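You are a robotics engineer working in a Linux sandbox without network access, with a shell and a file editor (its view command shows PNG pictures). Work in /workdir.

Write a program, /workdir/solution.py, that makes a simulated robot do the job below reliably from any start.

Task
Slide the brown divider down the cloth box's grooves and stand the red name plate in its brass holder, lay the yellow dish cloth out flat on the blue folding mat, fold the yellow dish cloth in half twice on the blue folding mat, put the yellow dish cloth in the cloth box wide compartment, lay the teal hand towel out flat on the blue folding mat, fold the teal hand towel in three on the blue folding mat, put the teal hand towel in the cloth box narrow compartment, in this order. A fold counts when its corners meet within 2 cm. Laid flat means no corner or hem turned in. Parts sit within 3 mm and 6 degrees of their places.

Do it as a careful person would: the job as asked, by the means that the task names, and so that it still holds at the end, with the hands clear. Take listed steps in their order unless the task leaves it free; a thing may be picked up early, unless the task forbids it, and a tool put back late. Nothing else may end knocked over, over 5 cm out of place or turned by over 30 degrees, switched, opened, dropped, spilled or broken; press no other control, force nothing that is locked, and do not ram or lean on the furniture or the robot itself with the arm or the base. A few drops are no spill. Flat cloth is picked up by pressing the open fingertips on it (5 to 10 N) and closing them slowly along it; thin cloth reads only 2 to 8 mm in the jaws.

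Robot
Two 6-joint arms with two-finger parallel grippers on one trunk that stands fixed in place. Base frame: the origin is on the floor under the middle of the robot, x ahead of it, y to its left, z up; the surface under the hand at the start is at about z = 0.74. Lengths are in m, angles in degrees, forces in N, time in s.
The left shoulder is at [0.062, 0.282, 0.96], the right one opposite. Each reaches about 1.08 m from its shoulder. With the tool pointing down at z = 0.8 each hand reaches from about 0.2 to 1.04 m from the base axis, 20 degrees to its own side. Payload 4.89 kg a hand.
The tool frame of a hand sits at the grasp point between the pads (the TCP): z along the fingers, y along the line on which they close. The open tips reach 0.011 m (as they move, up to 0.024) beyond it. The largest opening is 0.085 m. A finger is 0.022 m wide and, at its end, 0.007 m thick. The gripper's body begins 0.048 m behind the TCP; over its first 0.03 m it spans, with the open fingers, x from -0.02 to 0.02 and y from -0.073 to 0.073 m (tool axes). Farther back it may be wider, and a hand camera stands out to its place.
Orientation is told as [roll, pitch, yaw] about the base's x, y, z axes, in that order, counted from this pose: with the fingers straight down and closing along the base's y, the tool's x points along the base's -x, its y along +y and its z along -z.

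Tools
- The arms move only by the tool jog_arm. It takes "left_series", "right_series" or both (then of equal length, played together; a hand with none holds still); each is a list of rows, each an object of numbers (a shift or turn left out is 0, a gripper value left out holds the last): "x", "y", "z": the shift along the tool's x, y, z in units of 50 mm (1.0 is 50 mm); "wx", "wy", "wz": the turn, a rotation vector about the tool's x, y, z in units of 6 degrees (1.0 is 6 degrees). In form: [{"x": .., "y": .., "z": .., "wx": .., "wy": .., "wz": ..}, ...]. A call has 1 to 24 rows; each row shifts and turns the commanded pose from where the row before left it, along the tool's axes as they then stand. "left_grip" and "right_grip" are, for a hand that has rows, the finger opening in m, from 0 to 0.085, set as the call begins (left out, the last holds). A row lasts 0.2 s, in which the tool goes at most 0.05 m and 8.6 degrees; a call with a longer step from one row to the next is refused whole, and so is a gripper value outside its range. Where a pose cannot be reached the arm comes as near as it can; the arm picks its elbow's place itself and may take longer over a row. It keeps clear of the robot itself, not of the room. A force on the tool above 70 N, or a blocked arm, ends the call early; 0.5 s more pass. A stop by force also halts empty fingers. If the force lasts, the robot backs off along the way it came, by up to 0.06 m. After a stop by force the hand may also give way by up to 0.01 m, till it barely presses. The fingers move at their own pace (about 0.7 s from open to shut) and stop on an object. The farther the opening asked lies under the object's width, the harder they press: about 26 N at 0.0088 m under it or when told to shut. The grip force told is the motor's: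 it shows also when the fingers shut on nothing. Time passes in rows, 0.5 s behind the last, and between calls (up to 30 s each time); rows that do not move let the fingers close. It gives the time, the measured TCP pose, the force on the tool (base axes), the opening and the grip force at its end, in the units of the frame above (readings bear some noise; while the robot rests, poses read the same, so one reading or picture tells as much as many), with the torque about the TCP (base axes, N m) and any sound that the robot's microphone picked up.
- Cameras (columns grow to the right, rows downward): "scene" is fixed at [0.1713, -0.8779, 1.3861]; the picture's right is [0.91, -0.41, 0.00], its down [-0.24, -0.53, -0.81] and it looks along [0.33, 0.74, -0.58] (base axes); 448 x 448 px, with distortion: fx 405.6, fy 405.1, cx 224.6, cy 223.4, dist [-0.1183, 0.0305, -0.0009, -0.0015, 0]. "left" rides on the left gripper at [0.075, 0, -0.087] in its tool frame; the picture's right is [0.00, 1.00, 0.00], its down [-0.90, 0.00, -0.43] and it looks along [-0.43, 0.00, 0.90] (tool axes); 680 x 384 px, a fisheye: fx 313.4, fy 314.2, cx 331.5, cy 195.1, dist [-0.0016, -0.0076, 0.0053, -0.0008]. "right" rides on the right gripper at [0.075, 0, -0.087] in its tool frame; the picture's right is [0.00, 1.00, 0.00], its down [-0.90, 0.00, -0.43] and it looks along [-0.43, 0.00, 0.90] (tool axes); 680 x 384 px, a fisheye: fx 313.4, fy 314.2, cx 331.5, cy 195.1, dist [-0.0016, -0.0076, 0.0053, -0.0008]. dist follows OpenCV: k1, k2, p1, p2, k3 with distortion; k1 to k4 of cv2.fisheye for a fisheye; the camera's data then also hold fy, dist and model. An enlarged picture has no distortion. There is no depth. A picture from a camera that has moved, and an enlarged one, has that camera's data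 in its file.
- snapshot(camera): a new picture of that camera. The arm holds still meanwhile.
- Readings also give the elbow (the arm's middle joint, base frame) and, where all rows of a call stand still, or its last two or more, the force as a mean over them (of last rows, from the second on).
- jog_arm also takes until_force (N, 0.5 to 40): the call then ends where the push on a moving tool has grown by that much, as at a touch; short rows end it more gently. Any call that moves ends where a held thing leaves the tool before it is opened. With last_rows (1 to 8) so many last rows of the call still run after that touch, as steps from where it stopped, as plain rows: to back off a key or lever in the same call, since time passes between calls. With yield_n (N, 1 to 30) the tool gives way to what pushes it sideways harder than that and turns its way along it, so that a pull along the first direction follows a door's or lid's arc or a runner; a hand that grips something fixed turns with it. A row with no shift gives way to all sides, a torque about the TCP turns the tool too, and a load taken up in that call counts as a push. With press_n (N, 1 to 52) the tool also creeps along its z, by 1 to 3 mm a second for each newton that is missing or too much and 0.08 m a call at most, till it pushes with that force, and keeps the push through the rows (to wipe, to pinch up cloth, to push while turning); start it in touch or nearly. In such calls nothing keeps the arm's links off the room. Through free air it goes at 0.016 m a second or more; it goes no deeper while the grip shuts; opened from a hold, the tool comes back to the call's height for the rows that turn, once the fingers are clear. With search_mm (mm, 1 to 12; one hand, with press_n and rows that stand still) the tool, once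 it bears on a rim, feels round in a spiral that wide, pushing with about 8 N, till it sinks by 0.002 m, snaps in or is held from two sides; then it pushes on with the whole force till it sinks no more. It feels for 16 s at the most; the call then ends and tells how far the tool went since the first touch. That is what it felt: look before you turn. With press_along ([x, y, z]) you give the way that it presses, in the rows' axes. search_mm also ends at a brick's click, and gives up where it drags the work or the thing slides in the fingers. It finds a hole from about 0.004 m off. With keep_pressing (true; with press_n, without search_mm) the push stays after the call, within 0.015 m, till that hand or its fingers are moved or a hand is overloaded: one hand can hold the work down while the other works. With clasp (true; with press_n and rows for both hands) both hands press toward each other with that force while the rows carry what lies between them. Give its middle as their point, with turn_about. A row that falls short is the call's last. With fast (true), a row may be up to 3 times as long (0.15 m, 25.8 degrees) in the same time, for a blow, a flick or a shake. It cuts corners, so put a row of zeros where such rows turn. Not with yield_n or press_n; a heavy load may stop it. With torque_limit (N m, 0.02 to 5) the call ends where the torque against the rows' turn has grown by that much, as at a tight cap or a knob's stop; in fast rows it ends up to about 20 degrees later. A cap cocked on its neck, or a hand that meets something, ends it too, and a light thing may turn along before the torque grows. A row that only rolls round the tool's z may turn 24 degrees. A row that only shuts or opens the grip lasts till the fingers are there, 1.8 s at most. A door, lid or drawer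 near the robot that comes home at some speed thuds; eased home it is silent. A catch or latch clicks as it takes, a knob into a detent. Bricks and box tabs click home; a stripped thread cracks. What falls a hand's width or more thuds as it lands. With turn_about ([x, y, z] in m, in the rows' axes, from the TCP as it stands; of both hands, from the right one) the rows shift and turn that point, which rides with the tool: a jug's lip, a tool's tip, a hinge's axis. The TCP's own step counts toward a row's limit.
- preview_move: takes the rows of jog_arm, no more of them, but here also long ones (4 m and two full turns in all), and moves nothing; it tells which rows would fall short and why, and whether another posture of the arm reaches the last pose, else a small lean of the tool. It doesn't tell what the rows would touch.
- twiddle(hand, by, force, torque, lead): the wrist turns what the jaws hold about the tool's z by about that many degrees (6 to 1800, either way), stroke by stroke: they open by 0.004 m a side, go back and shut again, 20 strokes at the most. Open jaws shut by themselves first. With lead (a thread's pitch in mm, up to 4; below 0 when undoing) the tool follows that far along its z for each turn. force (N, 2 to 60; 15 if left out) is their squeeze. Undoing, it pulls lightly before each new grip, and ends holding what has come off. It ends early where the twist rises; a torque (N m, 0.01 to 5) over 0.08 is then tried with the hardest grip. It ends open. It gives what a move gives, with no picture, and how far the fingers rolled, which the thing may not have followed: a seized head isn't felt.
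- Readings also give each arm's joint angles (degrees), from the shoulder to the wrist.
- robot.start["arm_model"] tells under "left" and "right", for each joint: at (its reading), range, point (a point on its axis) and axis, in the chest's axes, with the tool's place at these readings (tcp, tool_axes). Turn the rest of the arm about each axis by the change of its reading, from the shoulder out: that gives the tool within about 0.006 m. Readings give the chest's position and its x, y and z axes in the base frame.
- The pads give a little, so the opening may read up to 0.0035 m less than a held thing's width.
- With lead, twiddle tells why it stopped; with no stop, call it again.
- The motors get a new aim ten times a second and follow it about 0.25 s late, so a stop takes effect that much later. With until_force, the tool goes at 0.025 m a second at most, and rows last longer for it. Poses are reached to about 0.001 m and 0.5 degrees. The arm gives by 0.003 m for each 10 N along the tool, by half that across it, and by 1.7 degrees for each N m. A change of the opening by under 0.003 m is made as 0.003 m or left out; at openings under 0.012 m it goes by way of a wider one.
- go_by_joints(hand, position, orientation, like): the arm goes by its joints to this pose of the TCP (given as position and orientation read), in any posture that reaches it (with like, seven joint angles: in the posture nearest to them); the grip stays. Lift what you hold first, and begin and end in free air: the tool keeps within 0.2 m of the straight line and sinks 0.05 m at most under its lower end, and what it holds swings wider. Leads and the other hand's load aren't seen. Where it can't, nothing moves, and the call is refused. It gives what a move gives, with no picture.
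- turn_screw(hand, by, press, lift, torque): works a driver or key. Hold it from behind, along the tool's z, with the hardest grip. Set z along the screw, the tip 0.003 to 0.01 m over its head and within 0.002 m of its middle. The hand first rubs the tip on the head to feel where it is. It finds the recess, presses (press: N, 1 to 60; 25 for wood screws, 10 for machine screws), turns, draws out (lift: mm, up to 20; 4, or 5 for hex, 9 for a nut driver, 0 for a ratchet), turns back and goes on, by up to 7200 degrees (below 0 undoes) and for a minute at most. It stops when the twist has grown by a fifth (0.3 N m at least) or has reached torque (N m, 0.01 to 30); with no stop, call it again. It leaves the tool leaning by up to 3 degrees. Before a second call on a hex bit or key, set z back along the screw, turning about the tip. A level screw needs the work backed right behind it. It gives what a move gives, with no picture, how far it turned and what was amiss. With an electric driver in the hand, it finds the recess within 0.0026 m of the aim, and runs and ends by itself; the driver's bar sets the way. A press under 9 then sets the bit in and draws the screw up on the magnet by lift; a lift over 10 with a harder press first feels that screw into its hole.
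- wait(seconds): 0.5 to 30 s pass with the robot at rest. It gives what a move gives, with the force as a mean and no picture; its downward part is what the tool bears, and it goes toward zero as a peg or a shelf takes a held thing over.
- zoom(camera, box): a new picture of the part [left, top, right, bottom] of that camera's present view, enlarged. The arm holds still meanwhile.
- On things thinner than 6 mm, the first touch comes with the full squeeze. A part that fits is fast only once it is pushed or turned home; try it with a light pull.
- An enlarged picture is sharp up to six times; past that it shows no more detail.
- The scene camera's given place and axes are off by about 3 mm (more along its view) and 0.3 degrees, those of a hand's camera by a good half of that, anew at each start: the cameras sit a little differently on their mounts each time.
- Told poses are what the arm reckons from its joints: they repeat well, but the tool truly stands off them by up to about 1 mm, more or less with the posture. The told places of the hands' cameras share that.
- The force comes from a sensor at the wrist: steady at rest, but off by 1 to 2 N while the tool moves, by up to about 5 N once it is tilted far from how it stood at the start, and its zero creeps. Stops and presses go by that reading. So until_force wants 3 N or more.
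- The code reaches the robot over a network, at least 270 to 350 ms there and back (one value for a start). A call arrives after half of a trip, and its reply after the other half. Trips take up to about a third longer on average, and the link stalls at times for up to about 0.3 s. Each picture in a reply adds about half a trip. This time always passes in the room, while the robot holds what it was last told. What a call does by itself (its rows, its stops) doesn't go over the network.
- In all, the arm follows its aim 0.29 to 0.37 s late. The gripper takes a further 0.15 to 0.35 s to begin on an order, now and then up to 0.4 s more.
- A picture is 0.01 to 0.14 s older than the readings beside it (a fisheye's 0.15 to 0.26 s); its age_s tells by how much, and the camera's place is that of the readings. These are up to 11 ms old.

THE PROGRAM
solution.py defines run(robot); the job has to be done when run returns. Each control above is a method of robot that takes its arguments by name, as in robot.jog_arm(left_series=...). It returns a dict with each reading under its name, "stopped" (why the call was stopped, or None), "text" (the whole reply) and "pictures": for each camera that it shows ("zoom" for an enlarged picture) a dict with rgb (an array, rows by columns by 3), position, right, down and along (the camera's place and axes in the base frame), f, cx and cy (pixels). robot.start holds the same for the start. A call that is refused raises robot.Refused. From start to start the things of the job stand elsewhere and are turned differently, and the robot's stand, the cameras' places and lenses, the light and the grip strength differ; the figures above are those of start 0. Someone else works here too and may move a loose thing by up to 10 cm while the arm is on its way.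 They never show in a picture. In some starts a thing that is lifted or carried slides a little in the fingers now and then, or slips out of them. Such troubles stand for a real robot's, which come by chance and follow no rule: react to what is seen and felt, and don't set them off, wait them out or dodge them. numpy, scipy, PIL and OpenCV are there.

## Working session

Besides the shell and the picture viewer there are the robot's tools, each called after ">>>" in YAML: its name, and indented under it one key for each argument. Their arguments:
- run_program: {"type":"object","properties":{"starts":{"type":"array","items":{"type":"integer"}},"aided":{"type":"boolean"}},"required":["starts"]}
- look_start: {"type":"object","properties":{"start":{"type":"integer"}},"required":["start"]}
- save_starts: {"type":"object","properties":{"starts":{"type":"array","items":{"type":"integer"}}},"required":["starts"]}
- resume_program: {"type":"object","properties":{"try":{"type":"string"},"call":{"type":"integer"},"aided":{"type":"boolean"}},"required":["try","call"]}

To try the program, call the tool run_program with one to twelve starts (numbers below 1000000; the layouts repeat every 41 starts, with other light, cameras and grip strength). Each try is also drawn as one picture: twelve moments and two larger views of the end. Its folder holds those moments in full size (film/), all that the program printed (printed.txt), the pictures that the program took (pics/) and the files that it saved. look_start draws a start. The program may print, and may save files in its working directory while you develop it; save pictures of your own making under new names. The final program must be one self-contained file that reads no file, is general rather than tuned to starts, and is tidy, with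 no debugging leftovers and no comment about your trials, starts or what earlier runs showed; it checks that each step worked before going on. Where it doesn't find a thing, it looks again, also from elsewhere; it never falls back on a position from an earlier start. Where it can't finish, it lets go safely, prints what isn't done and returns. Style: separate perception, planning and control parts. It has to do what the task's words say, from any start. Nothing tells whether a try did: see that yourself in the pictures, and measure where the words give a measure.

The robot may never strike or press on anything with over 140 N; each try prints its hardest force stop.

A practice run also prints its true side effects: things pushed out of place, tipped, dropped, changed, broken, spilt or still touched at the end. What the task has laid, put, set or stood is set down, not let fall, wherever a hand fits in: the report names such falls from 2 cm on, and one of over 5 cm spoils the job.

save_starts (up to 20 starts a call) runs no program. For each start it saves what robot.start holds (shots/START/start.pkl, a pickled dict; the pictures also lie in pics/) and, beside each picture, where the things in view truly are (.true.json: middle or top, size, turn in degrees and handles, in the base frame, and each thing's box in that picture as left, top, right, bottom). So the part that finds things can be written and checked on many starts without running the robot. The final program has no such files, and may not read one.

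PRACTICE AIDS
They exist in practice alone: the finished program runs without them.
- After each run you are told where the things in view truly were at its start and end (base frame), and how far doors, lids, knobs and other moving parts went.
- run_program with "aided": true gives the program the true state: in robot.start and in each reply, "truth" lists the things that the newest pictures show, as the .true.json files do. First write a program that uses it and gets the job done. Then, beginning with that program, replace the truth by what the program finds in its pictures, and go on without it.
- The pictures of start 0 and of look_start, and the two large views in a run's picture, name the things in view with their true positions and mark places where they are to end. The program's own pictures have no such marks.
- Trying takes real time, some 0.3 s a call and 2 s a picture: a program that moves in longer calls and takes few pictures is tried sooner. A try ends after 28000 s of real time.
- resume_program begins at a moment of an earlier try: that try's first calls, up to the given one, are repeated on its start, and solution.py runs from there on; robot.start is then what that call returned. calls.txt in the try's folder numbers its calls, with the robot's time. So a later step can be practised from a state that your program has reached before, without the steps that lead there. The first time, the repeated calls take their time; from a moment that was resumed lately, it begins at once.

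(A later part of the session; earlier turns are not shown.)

```bash
cd /workdir && cat src/26_plan_cloth.py src/30_control.py
```

```text
# =============================================================================
# Planning: cloth
# =============================================================================

LAYER = 0.0013                        # thickness of one layer of cloth
FINGERTIP = 0.007                     # thickness of a finger's end
PINCH_OPENING, RELEASE_OPENING = 0.048, 0.022
CORNER_BITE, EDGE_BITE = 0.035, 0.042
SIDE_INSET = 0.028
LEAST_PINCH_GAP = 0.10


@dataclass
class Pinch:
    """The fingertips gather a ridge of cloth at `point` as they shut along `across`.

    From an edge, the inner finger stays where it is and the outer one sweeps all layers up against it.
    """
    point: np.ndarray
    across: np.ndarray
    opening: float = PINCH_OPENING
    layers: int = 1
    from_edge: bool = False

    @classmethod
    def at_edge(cls, edge, inward, bite=CORNER_BITE, layers=1):
        return cls(edge + (bite - 0.005) * inward, inward, bite + 0.008, layers, from_edge=True)

    @property
    def yaw(self):
        return bearing(self.across) + 90.0

    @property
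    def poses(self):
        """The hand with open fingers and with shut ones."""
        shut = self.held(self.point, self.layers * LAYER)
        if not self.from_edge:
            return [replace(shut, opening=self.opening), shut]
        lean = -0.85 * self.layers * self.across      # so that the outer fingertip reaches the mat
        opened = replace(shut.shifted((0.005 - self.opening / 2) * self.across), opening=self.opening, lean=lean)
        return [opened, replace(shut, lean=lean - 2.2 * self.across)]

    def held(self, xy, height, turn=0.0, lean=(0.0, 0.0)):
        return Pose(at_height(xy, MAT_Z + height), self.yaw + turn, np.array(lean))


def vertex_pinch(vertex, toward):
    """A pinch at a vertex, across the leg that points most nearly toward a place."""
    if not 68.0 < vertex.angle < 125.0:
        return Pinch.at_edge(vertex.point, vertex.inward)
    way = int(np.argmax([leg @ (toward - vertex.point) for leg in vertex.legs]))
    inset = FINGER_HALF_WIDTH + 0.005 + 0.01 * ramp(vertex.angle, 88.0, 68.0)
    return Pinch.at_edge(vertex.point + inset * vertex.legs[way], left_of(vertex.legs[way]) * (1, -1)[way])


def opening_pairs(cloth, shape):
    """Pairs of pinches by which the lifted cloth should fall more open, as (merit, pinches)."""
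    options = []
    count = len(shape.outline)
    for vertex, way in product(shape.vertices, (1, -1)):
        steps = shape.edge_end(vertex, way)
        end = (vertex.index + way * steps) % count
        rim = shape.rim.take(vertex.index + way * np.arange(min(steps, 80)), mode="wrap")
        hem = vertex.cornerness * (0.4 + 0.6 * ramp(np.median(rim), 0.014, 0.006))
        length = distance(vertex.point, shape.outline[end])
        if length > cloth.side + 0.015:
            continue
        mates = [v for v in shape.vertices if abs(wrap(v.index - end, period=count)) < 8]
        if mates:
            merit = hem * (1.0 + 2.0 * ramp(length, 0.1, cloth.side) + mates[0].cornerness)
            mate = vertex_pinch(mates[0], vertex.point)
        else:
            end = (end - way * 20) % count
            merit = hem * (1.0 + 2.0 * ramp(length - 0.02, 0.1, cloth.side))
            mate = Pinch.at_edge(shape.outline[end], shape.inward[end])
        options.append((merit, [vertex_pinch(vertex, shape.outline[end]), mate]))
    for first, second in combinations(shape.vertices, 2):
        length = distance(first.point, second.point)
        merit = sum(0.4 * v.cornerness + 0.15 * ramp(v.blunt, 0.005, 0.002) for v in (first, second))
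        merit += 0.4 * ramp(length, 0.1, 0.3)
        if length < cloth.side + 0.015:
            merit += 1.2 * first.cornerness * second.cornerness
        options.append((merit, [vertex_pinch(first, second.point), vertex_pinch(second, first.point)]))
    return options


def hem_pairs(cloth, shape):
    """Pairs of pinches at the ends of each side of a cloth that lies mostly open, as (merit, pinches)."""
    corners = [min(shape.vertices, key=lambda v: distance(v.point, corner) - 0.03 * v.cornerness + 4 * v.blunt)
               for corner in shape.bounds.corners()]
    options = []
    for first, second in zip(corners, corners[1:] + corners[:1]):
        merit = 3.0 * ramp(distance(first.point, second.point), 0.7 * cloth.side, 0.97 * cloth.side)
        merit += first.cornerness + second.cornerness + 0.3 * abs(unit(first.point - second.point)[1])
        options.append((merit, [vertex_pinch(first, second.point), vertex_pinch(second, first.point)]))
    return options


def triangle_pairs(cloth, shape):
    """For a cloth folded along a diagonal: an end of the fold, and the upper of the two corners opposite it."""
    first, second = max(combinations(shape.vertices, 2), key=lambda pair: distance(pair[0].point, pair[1].point))
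    if distance(first.point, second.point) < 1.1 * cloth.side:
        return []
    options = []
    for apex, end in product(shape.vertices, (first, second)):
        if min(distance(apex.point, first.point), distance(apex.point, second.point)) > 0.6 * cloth.side:
            upper = Pinch(apex.point + (PINCH_OPENING / 2 + 0.016) * apex.inward, apex.inward, layers=2)
            options.append((4.5 * apex.cornerness, [upper, vertex_pinch(end, apex.point)]))
    return options


def lifting_options(cloth, shape, one_handed):
    """Sets of one or two pinches to lift a cloth by and lay it down more open, the most promising first."""
    if shape.area > 0.66 * cloth.side ** 2:
        pairs = hem_pairs(cloth, shape)
    else:
        pairs = opening_pairs(cloth, shape) + triangle_pairs(cloth, shape)
    options = [(merit, pinches) for merit, pinches in pairs
               if distance(pinches[0].point, pinches[1].point) >= LEAST_PINCH_GAP and not one_handed]
    options += [(0.5 * vertex.cornerness + 0.1 * ramp(vertex.blunt, 0.005, 0.002), [Pinch.at_edge(vertex.point, vertex.inward)])
                for vertex in shape.vertices]
    return [pinches for _, pinches in sorted(options, key=lambda option: -option[0])]


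def dragging_track(cloth, pinch, site):
    """Let the cloth hang from one pinch, then draw it across the site with its hollow side up."""
    turn = wrap(site.yaw - 90.0 - bearing(pinch.across), period=180.0)
    way = direction(bearing(pinch.across) + turn)
    places = [(-0.19, 1.27 * cloth.side), (-0.19, 1.1 * cloth.side), (0.08, 0.03), (0.11, 0.005)]
    return (pinch.poses + [pinch.held(pinch.point, 0.18)]
            + [pinch.held(site.world([-0.03, 0.0]) + along * way, height, turn) for along, height in places]), way


def hanging_tracks(cloth, pinches, site):
    """Lift the cloth by two pinches till it hangs over the site, the hands side by side."""
    line = pinches[0].point - pinches[1].point
    middle = pinches[1].point + line / 2
    turn = wrap(site.yaw + 90.0 - bearing(line), period=180.0)
    height = cloth.side + 0.02
    tracks = []
    for pinch, sign in zip(pinches, (1, -1)):
        twist = turn + wrap(bearing(line) - pinch.yaw, period=180.0)
        track = pinch.poses
        for share, z in ((0.0, 0.08), (0.25, 0.2), (0.5, height), (0.75, height), (1.0, height)):
            xy = middle + share * (site.world([-0.03, 0.0]) - middle)
            xy = xy + sign * np.linalg.norm(line) / 2 * direction(bearing(line) + share * turn)
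            track.append(pinch.held(xy, z, share * twist))
        tracks.append(track)
    return tracks


def laying_path(cloth, hanging, site, way):
    """From hanging taut between the hands, draw the cloth down onto the site, away from the robot if way is 1."""
    gap = distance(hanging["left"].tip, hanging["right"].tip) - 0.003
    middle = max(0.0, gap / 2 - 0.135)
    end = cloth.side / 2 - CORNER_BITE
    profile = [(end - cloth.side - 0.015, cloth.side), (end - cloth.side - 0.005, cloth.side - 0.05), (end - 0.03, 0.022), (end, 0.005)]
    return [{hand: within_reach(hand, replace(pose, tip=at_height(site.world([way * x, middle + SIDE[hand] * gap / 2]),
                                                                  MAT_Z + z)), spare=0.008)
             for hand, pose in hanging.items()} for x, z in profile]


def scoop_track(pose, hem, way, flap, z=MAT_Z):
    """A fingertip takes the hem of a flap that lies turned back on the cloth, and lifts it over its crease."""
    profile = [(0.0, 0.004), (0.5, 0.004 + 0.45 * flap), (1.1, 0.004 + 0.5 * flap), (1.7, 0.003)]
    return [replace(pose, tip=at_height(hem + share * flap * way, z + height)) for share, height in profile]


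def stroke_track(start, end, z):
    """Shut fingertips go from start to end at one height, their broad side ahead."""
    yaw = bearing(end - start) + 90.0
    return [Pose(at_height(point, z), yaw) for point in (start, end)]


def smoothing_tracks(cloth, shape):
    """Strokes that turn out the corners and the hems of a nearly flat cloth, the worst first."""
    square = Sheet(shape.outline).full_square(cloth.side)
    border = np.concatenate([np.linspace(start, end, 6)[:-1] for start, end in zip(square, np.roll(square, -1, axis=0))])
    strokes = []
    for count, point in enumerate(border):
        index = np.linalg.norm(shape.outline - point, axis=1).argmin()
        crease, corner = shape.outline[index], count % 5 == 0
        flap = distance(point, crease)
        if flap < 0.006 or (crease - point) @ shape.inward[index] < 0.0:
            continue
        way = unit(point - crease)
        if corner:
            crease = crease + left_of(way) * np.clip(left_of(way) @ (square.mean(axis=0) - crease) / 14, -0.01, 0.01)
        flap = max(flap, 0.016)
        hem = crease - (flap + FINGERTIP) * way
        start = Pose(at_height(hem - 0.008 * way, MAT_Z + 0.004), bearing(way) + 90.0)
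        strokes.append((flap + corner, [start] + scoop_track(start, hem, way, flap + 0.005)))
    return [track for _, track in sorted(strokes, key=lambda stroke: -stroke[0])]


def crease_pinches(sheet, side, share, layers, opening=PINCH_OPENING):
    """Pinches at both ends of the line that runs along a side, that share of the way to the opposite one."""
    near, far = np.array(sheet.ends(side)), np.array(sheet.ends(side + 2))[::-1]
    start, end = near + share * (far - near)
    along = unit(end - start)
    return [Pinch(point, left_of(along), opening, layers) for point in (start + SIDE_INSET * along, end - SIDE_INSET * along)]


def landing_profile(length, ridge):
    """Places (ahead of the middle of where it is to lie, height, lean) that lay a hanging fold down."""
    hang = length - ridge
    end = length / 2 - ridge
    return [(end - hang - 0.05, hang + 0.025, 0.0), (end - hang - 0.035, hang + 0.002, 0.0),
            (end - hang + 0.005, hang - 0.02, 5.0), (end - 0.02, 0.022, 25.0), (end, 0.011, 30.0)]


def halving(sheet, side, layers, goal, opening=PINCH_OPENING):
    """Lift the cloth by its middle line so that the halves hang together, and lay it down, that side trailing."""
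    pinches = crease_pinches(sheet, side, 0.5, layers, opening)
    length = (sheet.lengths[side - 1] + sheet.lengths[(side + 1) % 4]) / 4
    middle = (pinches[0].point + pinches[1].point) / 2
    turn = wrap(goal.yaw - bearing(pinches[0].across), period=90.0)
    way = direction(bearing(pinches[0].across) + turn)
    tracks = []
    for pinch, sign in zip(pinches, (1, -1)):
        base = goal.centre + sign * distance(pinch.point, middle) * left_of(way)
        tracks.append(pinch.poses + [pinch.held(pinch.point, length + 0.015)]
                      + [pinch.held(base + x * way, z, turn, lean * way) for x, z, lean in landing_profile(length, opening / 2)])
    return pinches, tracks, way


def arc_track(pinch, goal, rise, last_height, last_lean=0.0):
    """Pinch, then go to the goal in an arc."""
    travel = goal - pinch.point
    arc = [((1 - direction(angle)[0]) / 2, direction(angle)[1]) for angle in np.linspace(0.0, 180.0, 9)[1:]]
    return pinch.poses + [pinch.held(pinch.point + share * travel, rise * lift + last_height * share,
                                     lean=last_lean * share * unit(travel)) for share, lift in arc]


def pleating(sheet, side, lean=15.0):
    """Lift the line a third in from a side and lay it on the opposite hem, which folds the cloth in three."""
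    pinches = crease_pinches(sheet, side, 1 / 3, 1)
    hems = crease_pinches(sheet, side, 1.0, 1)
    tracks = [arc_track(pinch, hem.point - 0.008 * pinch.across - pinch.opening / 2 * pinch.across, 0.04, 0.012, lean) for pinch, hem in zip(pinches, hems)]
    return pinches, tracks, pinches[0].across


def edge_pinch(sheet, side, offset, layers, bite=EDGE_BITE):
    """A pinch of all layers from a side, `offset` from its middle, taking in whatever sticks out there."""
    middle, inward = np.mean(sheet.ends(side), axis=0), sheet.inward(side)
    along = -left_of(inward)
    beside = sheet.outline[np.abs((sheet.outline - middle) @ along - offset) < FINGER_HALF_WIDTH]
    edge = middle + offset * along + np.min((beside - middle) @ inward) * inward
    return Pinch.at_edge(edge, inward, bite, layers)


def flipping(sheet, side):
    """Turn one end of a doubled cloth over onto the other."""
    offsets = (sheet.lengths[side] / 2 - 0.024) * np.array([-1.0, 1.0])
    pinches = [edge_pinch(sheet, side, offset, 2) for offset in offsets]
    goals = [edge_pinch(sheet, side + 2, -offset, 2, EDGE_BITE - 0.008).point for offset in offsets]
    return pinches, [arc_track(pinch, goal, 0.075, 0.017) for pinch, goal in zip(pinches, goals)], pinches[0].across


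def stowing(sheet, side, layers, compartment):
    """Take a folded cloth by one side, turn that side to the box and draw the cloth in over the wall."""
    pinch = edge_pinch(sheet, side, 0.0, layers)
    tail = (sheet.lengths[side - 1] + sheet.lengths[(side + 1) % 4]) / 2 - EDGE_BITE
    turn = wrap(compartment.yaw + 90.0 - bearing(pinch.across))
    pivot = pinch.point + tail / 2 * pinch.across
    wall = compartment.size[1] / 2
    lined_up = compartment.world([0.0, max(compartment.local(pivot)[1], wall + 0.06 + tail / 2)])
    track = pinch.poses
    for share in np.linspace(0.0, 1.0, 5):
        xy = pivot + share * (lined_up - pivot) - tail / 2 * direction(bearing(pinch.across) + share * turn)
        track.append(pinch.held(xy, 0.03 + 0.02 * share, share * turn))
    end = max(EDGE_BITE / 2 - tail / 2 - 0.03, EDGE_BITE + 0.002 - wall)
    places = ((wall + 0.03, 0.065), (wall - 0.03, 0.06), (end + 0.03, 0.035), (end, 0.026), (end + 0.012, 0.012))
    return [pinch], [track + [pinch.held(compartment.world([0.0, y]), z, turn) for y, z in places]], -compartment.axes[1]


def stowing_crosswise(sheet, side, offsets, compartment):
    """Take a folded strip by a long side, lift it over the wall and lay it down in the compartment."""
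    pinches = [edge_pinch(sheet, side, offset, 3, CORNER_BITE) for offset in offsets]
    middle = np.mean([pinch.point for pinch in pinches], axis=0)
    turn = wrap(compartment.yaw - bearing(pinches[0].across), period=180.0)
    way = -direction(bearing(pinches[0].across) + turn)
    end = (sheet.lengths[side - 1] + sheet.lengths[(side + 1) % 4]) / 4 - CORNER_BITE + 0.005
    places = ((end - 0.03, 0.115), (end - 0.03, 0.065), (end + 0.012, 0.024), (end + 0.004, 0.012))
    return pinches, [pinch.poses + [pinch.held(pinch.point + 0.02 * pinch.across, 0.115)]
                     + [pinch.held(compartment.centre + offset * left_of(way) + x * way, z, turn) for x, z in places]
                     for pinch, offset in zip(pinches, offsets)], way

# =============================================================================
# Control
# =============================================================================

ROW_SECONDS, ROW_SHIFT, ROW_TURN, ROWS_PER_CALL = 0.2, 0.05, 6.0, 24


class Rig:
    """The robot's calls, in terms of poses and pictures."""

    def __init__(self, robot):
        self.robot = robot
        self.readings = dict(robot.start)
        self.cast = {hand: np.zeros(2) for hand in HANDS}
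        self.lens = {}
        self.parking = {hand: self.pose(hand) for hand in HANDS}
        self.obstacles = []

    def _call(self, control, **arguments):
        reply = getattr(self.robot, control)(**arguments)
        self.readings.update(reply)
        return reply

    def pose(self, hand):
        turn = Rotation.from_euler("xyz", self.readings[hand + "_orientation"], degrees=True)
        pose = Pose.from_tool(np.array(self.readings[hand + "_position"], float), turn.as_matrix() @ TOOL_DOWN)
        return replace(pose, yaw=wrap(pose.yaw, around=arm_plane(hand, pose)[0]), opening=self.opening(hand))

    def opening(self, hand):
        return self.readings[hand + "_opening"]

    def force(self, hand):
        return np.array(self.readings[hand + "_ft_force"], float)

    def snapshot(self, hand):
        self.lens[hand] = self._call("snapshot", camera=hand)["pictures"][hand]
        return Picture(self.lens[hand], self.cast[hand])

    def close_up(self, hand, points):
        """An enlarged picture of the part of the view that holds the points."""
        if hand not in self.lens:
            self.snapshot(hand)
        pose = self.pose(hand)
        cos, sin = direction(CAMERA_TILT)
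        right, down, along = np.array([[0, 1, 0], [-cos, 0, -sin], [-sin, 0, cos]]) @ pose.axes.T
        camera = Picture({**self.lens[hand], "position": pose.tcp + pose.axes @ CAMERA_MOUNT,
                          "right": right, "down": down, "along": along})
        pixels = camera.project(points)
        size = np.array(camera.rgb.shape[1::-1])
        low = np.clip(np.floor(pixels.min(axis=0)), 0, size - 40)
        high = np.clip(np.ceil(pixels.max(axis=0)), low + 40, size)
        reply = self._call("zoom", camera=hand, box=[int(v) for v in (*low, *high)])
        return Picture(reply["pictures"]["zoom"], self.cast[hand])

    @staticmethod
    def _rows(poses):
        rows = []
        for before, after in zip(poses, poses[1:]):
            shift = before.axes.T @ (after.tcp - before.tcp) / ROW_SHIFT
            turn = Rotation.from_matrix(before.axes.T @ after.axes).as_rotvec(degrees=True) / ROW_TURN
            rows.append(dict(zip(("x", "y", "z", "wx", "wy", "wz"), map(float, (*shift, *turn)))))
        return rows

    @staticmethod
    def _steps(start, waypoints, speed):
        """The waypoints cut into steps of one row each, all hands in time with each other."""
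        steps = []
        for goal in waypoints:
            count = 0
            for hand in goal:
                turn = np.hypot(goal[hand].yaw - start[hand].yaw, distance(goal[hand].lean, start[hand].lean))
                way = max(distance(goal[hand].tip, start[hand].tip), distance(goal[hand].tcp, start[hand].tcp))
                count = max(count, int(np.ceil(way / (speed * ROW_SECONDS) - 0.02)), int(np.ceil(turn / 7.5 - 0.02)))
            steps += [{hand: start[hand].toward(goal[hand], k / count) for hand in goal} for k in range(1, count + 1)]
            start = goal
        return steps or [start]

    def move(self, *waypoints, speed=0.23, grip=None, **options):
        """Go through waypoints, each {hand: Pose}. Tells why the robot stopped early, if it did."""
        hands = list(waypoints[0])
        setbacks = 0
        while waypoints:
            start = {hand: self.pose(hand) for hand in hands}
            steps = self._steps(start, waypoints, speed)
            now = steps[:ROWS_PER_CALL]
            series = {hand: self._rows([start[hand]] + [step[hand] for step in now]) for hand in hands}
            stopped = self._jog(series, grip, options)
            if stopped:
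                return stopped
            done = len(now)
            if not options and self.miss(now[-1]) > 0.012:
                setbacks += 1
                if setbacks > 2:
                    return "the arm fell short"
                done = min(range(done), key=lambda k: self.miss(now[k]))
            waypoints = steps[done:]
        return None

    def miss(self, goals):
        return max((distance(self.pose(hand).tip, goal.tip) for hand, goal in goals.items()), default=0.0)

    def hold(self, hands, rows=1, grip=None, **options):
        """Stand still for some rows, to work the fingers or to press."""
        return self._jog({hand: [{"z": 0.0}] * rows for hand in hands}, grip, options)

    def _jog(self, series, grip, options):
        arguments = {hand + "_series": rows for hand, rows in series.items()}
        if grip is not None:
            grips = grip if isinstance(grip, dict) else dict.fromkeys(series, grip)
            arguments.update({hand + "_grip": float(opening) for hand, opening in grips.items()})
        return self._call("jog_arm", **arguments, **options)["stopped"]

    def shift(self, hands, xy=(0.0, 0.0), z=0.0, **options):
        return self.move({hand: self.pose(hand).shifted(xy, z) for hand in hands}, **options)

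    def travel(self, goals, clear=TABLE_Z + 0.11, **options):
        """Go to the goals, parking a hand that has none. Tells whether the hands arrived."""
        starts = {hand: self.pose(hand) for hand in HANDS}
        if hand_gap(goals) < 0.5 * HAND_CLEARANCE:
            return False
        waypoints = route(starts, {**self.parking, **goals}, clear, self.obstacles)
        if "grip" in options and any(pose.tip[2] < TABLE_Z + 0.05 for pose in starts.values()):
            self.move(waypoints.pop(0))
        self.move(*waypoints, **options)
        return self.miss(goals) < 0.006

    def touch_down(self, hand, lowest, force=4.0):
        """Lower the hand till it bears on something. Tells whether it did."""
        return bool(self.move({hand: self.pose(hand).at(lowest)}, speed=0.02, until_force=force))
```

```bash
cd /workdir && cat src/32_cloth_hands.py src/42_job_cloth.py dev/hook.py dev/rec.py dev/common.py dev/b.sh dev/build.sh dev/show.sh
```

```text
PINCH_FORCE, CREEP_FORCE, SMOOTHING_FORCE = 7.0, 5.0, 3.0


class ClothHands:
    """Pinching, carrying and releasing cloth."""

    def __init__(self, rig):
        self.rig = rig
        self.second_try = True

    def holding(self, hands):
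        return all(0.0008 < self.rig.opening(hand) < 0.02 for hand in hands)

    def bear_down(self, hands, force):
        for rows in (5, 3, 3, 3):
            self.rig.hold(hands, rows=rows, press_n=force)
            if all(self.rig.force(hand)[2] > 0.6 * force for hand in hands):
                return

    def pinch(self, opened, shut):
        """Press the open fingers on the cloth and shut them, the hands creeping from one pose to the other."""
        rig = self.rig
        openings = {hand: pose.opening for hand, pose in opened.items()}
        if not rig.travel({hand: pose.shifted(z=0.005) for hand, pose in opened.items()}, grip=openings):
            return False
        creeping = any(distance(opened[hand].tip, shut[hand].tip) > 0.005 for hand in opened)
        force = CREEP_FORCE if creeping else PINCH_FORCE
        self.bear_down(opened, force)
        for share in (0.25, 0.5, 0.75, 1.0) if creeping else ():
            rig.move({hand: pose.toward(shut[hand], share).at(rig.pose(hand).tip[2]) for hand, pose in opened.items()},
                     grip={hand: width + share * (0.013 - width) for hand, width in openings.items()},
                     speed=0.02, press_n=force)
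        rig.hold(opened, rows=2, grip=0.0, press_n=force)
        empty = [hand for hand in opened if not self.holding([hand])]
        if len(empty) == 1 and len(opened) == 2 and creeping and self.second_try:
            hand = empty[0]
            note("RETRY")
            deeper = unit((shut[hand].tip - opened[hand].tip)[:2])
            pose = replace(shut[hand].shifted(0.006 * deeper, 0.008), lean=shut[hand].lean - (shut[hand].lean @ deeper) * deeper)
            rig.move({hand: pose})
            rig.hold(empty, grip=PINCH_OPENING)
            self.bear_down(empty, PINCH_FORCE)
            rig.hold(empty, rows=2, grip=0.0, press_n=PINCH_FORCE)
        if self.holding(opened):
            return True
        rig.hold(opened, rows=2, grip=openings, press_n=SMOOTHING_FORCE)
        return False

    def carry(self, path, speed=0.2):
        """Follow the path; tells whether the cloth is still held at its end."""
        stopped = self.rig.move(*path, speed=speed)
        return not stopped and self.holding(path[0])

    def stretch(self, widest):
        """Draw the hands apart till the cloth between them is taut."""
        poses = {hand: self.rig.pose(hand) for hand in HANDS}
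        line = (poses["left"].tip - poses["right"].tip)[:2]
        shift = unit(line) * max(widest - np.linalg.norm(line), 0.0) / 2
        self.rig.move({hand: pose.shifted(SIDE[hand] * shift) for hand, pose in poses.items()},
                      speed=0.025, until_force=3.0)
        return self.holding(HANDS)

    def release(self, hands, sweep=None):
        """Open the fingers; then either push the pinched ridge over by `sweep` or leave it as it falls."""
        rig = self.rig
        if sweep is None:
            rig.hold(hands, grip=PINCH_OPENING)
        else:
            rig.hold(hands, grip={hand: rig.opening(hand) + RELEASE_OPENING for hand in hands})
            rig.shift(hands, sweep, 0.006, speed=0.08)

    def turn_out(self, hands, way, z=MAT_Z):
        """Let go of a hem that was laid down curled back, turn it out and press it flat."""
        rig = self.rig
        rig.hold(hands, grip={hand: rig.opening(hand) + RELEASE_OPENING for hand in hands})
        tracks = [scoop_track(pose, pose.tip[:2] + RELEASE_OPENING / 2 * way, way, 0.02, z) for pose in map(rig.pose, hands)]
        rig.move(*(dict(zip(hands, poses)) for poses in zip(*tracks)), speed=0.04)
        self.bear_down(hands, SMOOTHING_FORCE)

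    def iron(self, starts, *path):
        """Push over what stands in the way of the shut fingertips, and press it flat at the path's end."""
        rig = self.rig
        if rig.travel(starts, clear=TABLE_Z + 0.06, grip=0.0):
            rig.move(*path, speed=0.04)
            self.bear_down(starts, SMOOTHING_FORCE)

    def put_down(self, mat):
        """Lay whatever a hand still holds down on the mat."""
        rig = self.rig
        hands = [hand for hand in HANDS if self.holding([hand])]
        if not hands:
            return
        middle = np.mean([rig.pose(hand).tip[:2] for hand in hands], axis=0)
        shift = mat.world(np.clip(mat.local(middle), -0.06, 0.06)) - middle
        goals = {hand: within_reach(hand, replace(rig.pose(hand).shifted(shift).at(MAT_Z + 0.02), lean=np.zeros(2)))
                 for hand in hands}
        rig.travel(goals)
        rig.hold(hands, grip=0.035)



class ClothJob:
    """Lays one cloth flat, folds it and stows it, looking at it after every move."""

    def __init__(self, rig, mat, cloth):
        self.rig, self.mat, self.cloth = rig, mat, cloth
        self.hands = ClothHands(rig)
        self.site = replace(mat, centre=mat.world([0.0, -0.018]))
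        self.shape = None

    def look(self, region=None, z=MAT_Z):
        """Measure the cloth from above, following it if it is not within the region."""
        rig = self.rig
        region = self.mat.corners(0.03) if region is None else region
        for _ in range(4):
            hand = "left" if region[:, 1].mean() > 0.0 else "right"
            views = stereo_viewpoints(hand, region, z)
            rig.travel({hand: views[0]})
            rough = spot_cloth(self.cloth, rig.snapshot(hand), self.mat)
            if rough is None:
                raise StepFailed(f"the {self.cloth.name} is not to be seen")
            frame = np.concatenate([rough + 0.02 * direction(angle) for angle in (0, 90, 180, 270)])
            in_view = rough[:, 0].min() > region[:, 0].min() and rough[:, 0].max() < region[:, 0].max()
            if in_view and abs(frame[:, 1].mean() - region[:, 1].mean()) < 0.1:
                break
            region = frame
        pictures = []
        for view in views:
            if pictures:
                rig.move({hand: view})
            pictures.append(rig.close_up(hand, at_height(frame, z + 0.005)))
        self.shape = measure_cloth(self.cloth, pictures, frame, z)
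        return self.shape

    def handle(self, pinches, tracks, speed=0.15):
        """Pinch and follow the tracks. Tells the hands that hold the cloth at the end; none if it got away."""
        path = assign_hands(tracks, self.rig.parking, self.rig.obstacles)
        if path is None or not self.hands.pinch(*path[:2]):
            return []
        if not self.hands.carry(path[2:], speed):
            self.hands.put_down(self.mat)
            return []
        return list(path[0])

    def stroke(self, action, tracks):
        """Drag or iron along one or two tracks, at once if the hands have room."""
        path = assign_hands(tracks, self.rig.parking, self.rig.obstacles)
        if path:
            action(*path)
        elif len(tracks) > 1:
            for track in tracks:
                self.stroke(action, [track])

    def spread(self, pinches, tracks):
        """Hang the cloth between both hands and lay it down turned over, so that the pinched hem ends on top."""
        hands = self.hands
        if not self.handle([], tracks, 0.2):
            return False
        line = pinches[0].point - pinches[1].point
        way = np.sign(line[1]) * np.copysign(1.0, -left_of(line) @ sum(pinch.across for pinch in pinches))
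        if hands.stretch(1.41 * self.cloth.side):
            laying = laying_path(self.cloth, {hand: self.rig.pose(hand) for hand in HANDS}, self.site, way)
            if hands.carry(laying[:1]) and hands.carry(laying[1:], 0.17):
                hands.turn_out(HANDS, way * self.site.axes[0])
                return True
        hands.put_down(self.mat)
        return False

    def lift_and_lay(self, tried, one_handed):
        """Lift the cloth by the most promising pinches not yet tried, and lay it down again."""
        for pinches in lifting_options(self.cloth, self.shape, one_handed):
            if any(len(old) == len(pinches) and all(min(distance(p.point, q.point) for q in old) < 0.015 for p in pinches)
                   for old in tried):
                continue
            track, way = dragging_track(self.cloth, pinches[0], self.site)
            tracks = [track] if len(pinches) == 1 else hanging_tracks(self.cloth, pinches, self.site)
            if not assign_hands(tracks, self.rig.parking, self.rig.obstacles):
                continue
            if len(pinches) == 2:
                return [] if self.spread(pinches, tracks) else tried + [pinches]
            holders = self.handle(pinches, tracks, 0.2)
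            if holders:
                self.hands.turn_out(holders, way)
            return [] if holders else tried + [pinches]
        raise StepFailed(f"the {self.cloth.name} offers no edge to take it by")

    def lies_flat(self):
        return (self.shape.area > 0.96 * self.cloth.side ** 2 and not smoothing_tracks(self.cloth, self.shape)
                and self.mat.overhang(self.shape.outline).max() < 0.0)

    def smooth(self):
        tracks = smoothing_tracks(self.cloth, self.shape)
        if self.shape.area > 0.88 * self.cloth.side ** 2 and 0 < len(tracks) <= 9:
            note("smooth%d" % len(tracks))
            REC['last']['pinches'] += [(t[0].tip[:2], direction(t[0].yaw)) for t in tracks]; _dump()
            for track in tracks:
                self.stroke(self.hands.iron, [track])
            self.look()

    def flatten(self):
        tried, areas = [], [0.0, 0.0]
        for _ in range(5):
            if self.lies_flat():
                return
            areas.append(self.shape.area / self.cloth.side ** 2)
            stuck = areas[-1] < 0.55 and max(areas[-2:]) < areas[-3] + 0.03
            if stuck:
                areas = [0.0, 0.0]
            tried = self.lift_and_lay(tried, stuck)
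            self.look()
            self.smooth()
        if not self.lies_flat():
            raise StepFailed(f"the {self.cloth.name} does not lie flat")

import pickle, time, traceback
def truth(rig,name):
    for t in rig.readings.get('truth',[]) or []:
        if t['name'].startswith(name): return t
def tc(rig,name):
    t=truth(rig,name)
    return t and (t['own_corners'],t['lies_open'],t['top_z'])
def guarded(f):
    def run(robot):
        try: f(robot)
        except Exception:
            print(traceback.format_exc());_b.print(traceback.format_exc()[-400:])
    return run
NCALL=[0]
_oc=Rig._call
def _lc(self,control,**a):
    t=time.time();r=_oc(self,control,**a);NCALL[0]+=1
    if control=='jog_arm':
        hs=[h for h in HANDS if h+'_series' in a]
        print('  #%d jog %d rows real %.1f clock %.1f'%(NCALL[0],len(a[hs[0]+'_series']),time.time()-t,r['clock']),{k:v for k,v in a.items() if 'series' not in k},*[(h[0],self.pose(h).tip.round(4).tolist(),round(float(self.pose(h).yaw),1),self.pose(h).lean.round(1).tolist(),r[h+'_ft_force'],r[h+'_opening'],r[h+'_grasp_force'],round(float(np.array(r[h+'_ft_torque'])@self.pose(h).axes[:,0]),3)) for h in hs],('TOUCH '+r['stopped'][11:32] if 'as much as' in (r['stopped'] or '') else (r['stopped'] or '')[:200]),[l[:260] for l in r['text'].split('\n') if not l.startswith(('left_','right_','chest','clock','left joints','right joints')) and not (r['stopped'] and r['stopped'][:25] in l)] or '')
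    return r
Rig._call=_lc

def side(rig,point,half=0.07):
    if 'scene' not in rig.lens: rig.lens['scene']=rig._call('snapshot',camera='scene')['pictures']['scene']
    d=rig.lens['scene']
    A=np.array([d['right'],d['down'],d['along']]);s=A@(np.array(point)-d['position'])
    u=s[:2]/s[2];r2=u@u;u=u*(1+d['dist'][0]*r2+d['dist'][1]*r2*r2)
    c=np.array([d['cx'],d['cy']])+d['f']*u;w=max(20,d['f']*half/s[2])
    box=[int(np.clip(v,0,448)) for v in (*(c-w),*(c+w))]
    try: keep(rig._call('zoom',camera='scene',box=box)['pictures']['zoom'])
    except Exception as e: print('side',e)
def keep(d):
    im=np.asarray(d['rgb']).astype(np.float32);im=np.clip(im*(215/np.percentile(im,99)),0,255).astype(np.uint8)
    cv2.imwrite('shot%03d.jpg'%NCALL[0],im[:,:,::-1])
# records every cloth look (with truth when aided) and the pinches that follow it
REC={'n':0,'last':None}
def _dump():
    r=REC['last'];pickle.dump(r,open('look_%02d.pkl'%r['n'],'wb'))
_mc=measure_cloth
def measure_cloth(cloth,pictures,region,z):
    sh=_mc(cloth,pictures,region,z)
    rig=REC['rig']
    pics=[{**p.data,'rgb':cv2.imencode('.jpg',np.asarray(p.data['rgb']),[1,98,cv2.IMWRITE_JPEG_SAMPLING_FACTOR,cv2.IMWRITE_JPEG_SAMPLING_FACTOR_444])[1].tobytes()} for p in pictures]
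    cast=-np.log(pictures[0].rgb[0,0]/(np.asarray(pictures[0].data['rgb'])[0,0]+2.0))[[0,2]]
    REC['last']=dict(n=REC['n'],pics=pics,cast=cast,frame=region,cloth=cloth.name,truth=truth(rig,cloth.name),call=NCALL[0],z=z,pinches=[],note='')
    REC['n']+=1;_dump()
    if sh is not None:
        s=Sheet(sh.outline)
        print('LOOK',REC['n']-1,cloth.name[0],'call',NCALL[0],'area %.3f'%(sh.area/cloth.side**2),'len',(s.lengths*1000).round(),'cd',(s.corner_dents*1000).round(),'sd',(s.side_dents*1000).round(),tc(rig,cloth.name))
    return sh
def _wrap(name):
    f=getattr(ClothJob,name)
    def g(self,pinches,*a,**k):
        REC['last']['pinches']+=[(p.point,left_of(p.across)) for p in pinches];_dump()
        r=f(self,pinches,*a,**k)
        REC['last']['note']+=name[0]+('' if r else '!FAIL');_dump();print('ACT',name,len(pinches),r)
        return r
    setattr(ClothJob,name,g)
for _n in ('handle','spread'): _wrap(_n)
_ri=Rig.__init__
def _ri2(self,robot):
    _ri(self,robot);REC['rig']=self
Rig.__init__=_ri2
def setup(robot):
    rig=Rig(robot)
    rig.move({h:Pose(np.array([0.55,0.17*SIDE[h]-0.05,1.12]),0.0,np.array([3.0,0])) for h in HANDS})
    pics={h:rig.snapshot(h) for h in HANDS}
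    mat=find_mat(pics.values());print(mat,truth(rig,'blue'))
    for h in HANDS: rig.cast[h]=colour_cast(pics[h],mat)
    box=Rect(mat.world([0.0075,-0.35]),np.array([.312,.296]),0.0)
    rig.obstacles=[Obstacle(Rect(box.world(c),np.array(z),0.0),t) for c,z,t in (((0,.145),(.312,.006),.776),((0,-.145),(.312,.006),.776),((.153,0),(.006,.296),.776),((-.153,0),(.006,.296),.776),((-.0335,0),(.006,.28),.791),((.1635,0),(.006,.06),.816))]
    rig.obstacles+=[Obstacle(Rect(mat.world([0.3,0.835]),np.array([.8,.6]),0.0),2.0),Obstacle(Rect(mat.world([0.6,0]),np.array([.4,3]),0.0),2.0)]
    rig.parking={h:parking_pose(h,mat) for h in HANDS}
    return rig,mat,box
def begin(rig,mat,cloth):
    J=ClothJob(rig,mat,cloth)
    rig.travel({'left':Pose(np.array([0.55,0.12,1.12]),0.0,np.array([3.0,0]))})
    rough=spot_cloth(cloth,rig.snapshot('left'),mat)
    J.look(Rect.around(rough).corners(0.02)-[0,0.05])
    return J
def note(t):
    REC['last']['note']+=t+' ';print('NOTE',t);_dump()
def resume_setup(robot,mx,my):
    rig=Rig(robot)
    mat=Rect(np.array([mx,my]),np.array([.35,.37]),0.0)
    box=Rect(mat.world([0.0075,-0.35]),np.array([.312,.296]),0.0)
    rig.obstacles=[Obstacle(Rect(box.world(c),np.array(z),0.0),t) for c,z,t in (((0,.145),(.312,.006),.776),((0,-.145),(.312,.006),.776),((.153,0),(.006,.296),.776),((-.153,0),(.006,.296),.776),((-.0335,0),(.006,.28),.791),((.1635,0),(.006,.06),.816))]
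    rig.parking={h:parking_pose(h,mat) for h in HANDS}
    for h in HANDS: rig.cast[h]=colour_cast(rig.snapshot(h),mat)
    return rig,mat,box
def tipshot(rig,h,r=0.045):
    t=rig.pose(h).tip
    keep(rig.close_up(h,t+r*np.array([[1,1,0],[1,-1,0],[-1,1,0],[-1,-1,0],[0,0,1]])).data)
#!/bin/bash
cd /workdir; dev/build.sh dev/hook.py dev/rec.py dev/common.py "$@"
#!/bin/bash
# usage: build.sh [dev tails...]  -> solution.py ; also dev/lib.py
cd /workdir
cat src/*.py > dev/lib.py
if [ $# -eq 0 ]; then cp dev/lib.py solution.py; else cat dev/lib.py dev/log.py "$@" > solution.py; fi
python3 -m py_compile solution.py && echo built; date
#!/bin/bash
# montage of the newest resume run: looks + zooms not belonging to looks
cd /workdir; d=$(ls -d runs/* | sort | tail -1); date; echo $d
grep -E "LOOK|TRIAL|NOTE|Error|FAILED" $d/log.txt | cut -c1-220
python3 - $d ${1:-6} ${2:-300} ${3:-0.18} <<'P'
import sys,glob,json;sys.path.insert(0,'dev')
from looks import *
d=sys.argv[1];px=int(sys.argv[3])
ims=[draw(f,px,float(sys.argv[4])) for f in sorted(glob.glob(d+'/look*.pkl'))]
for f in sorted(glob.glob(d+'/shot*.jpg')):
    im=cv2.resize(cv2.imread(f),(px,px),interpolation=cv2.INTER_AREA);cv2.putText(im,f.split('shot')[1][:-4],(3,12),0,0.45,(0,255,0),1);ims.append(im)
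mont(ims,int(sys.argv[2]),'/tmp/m.png')
P
```

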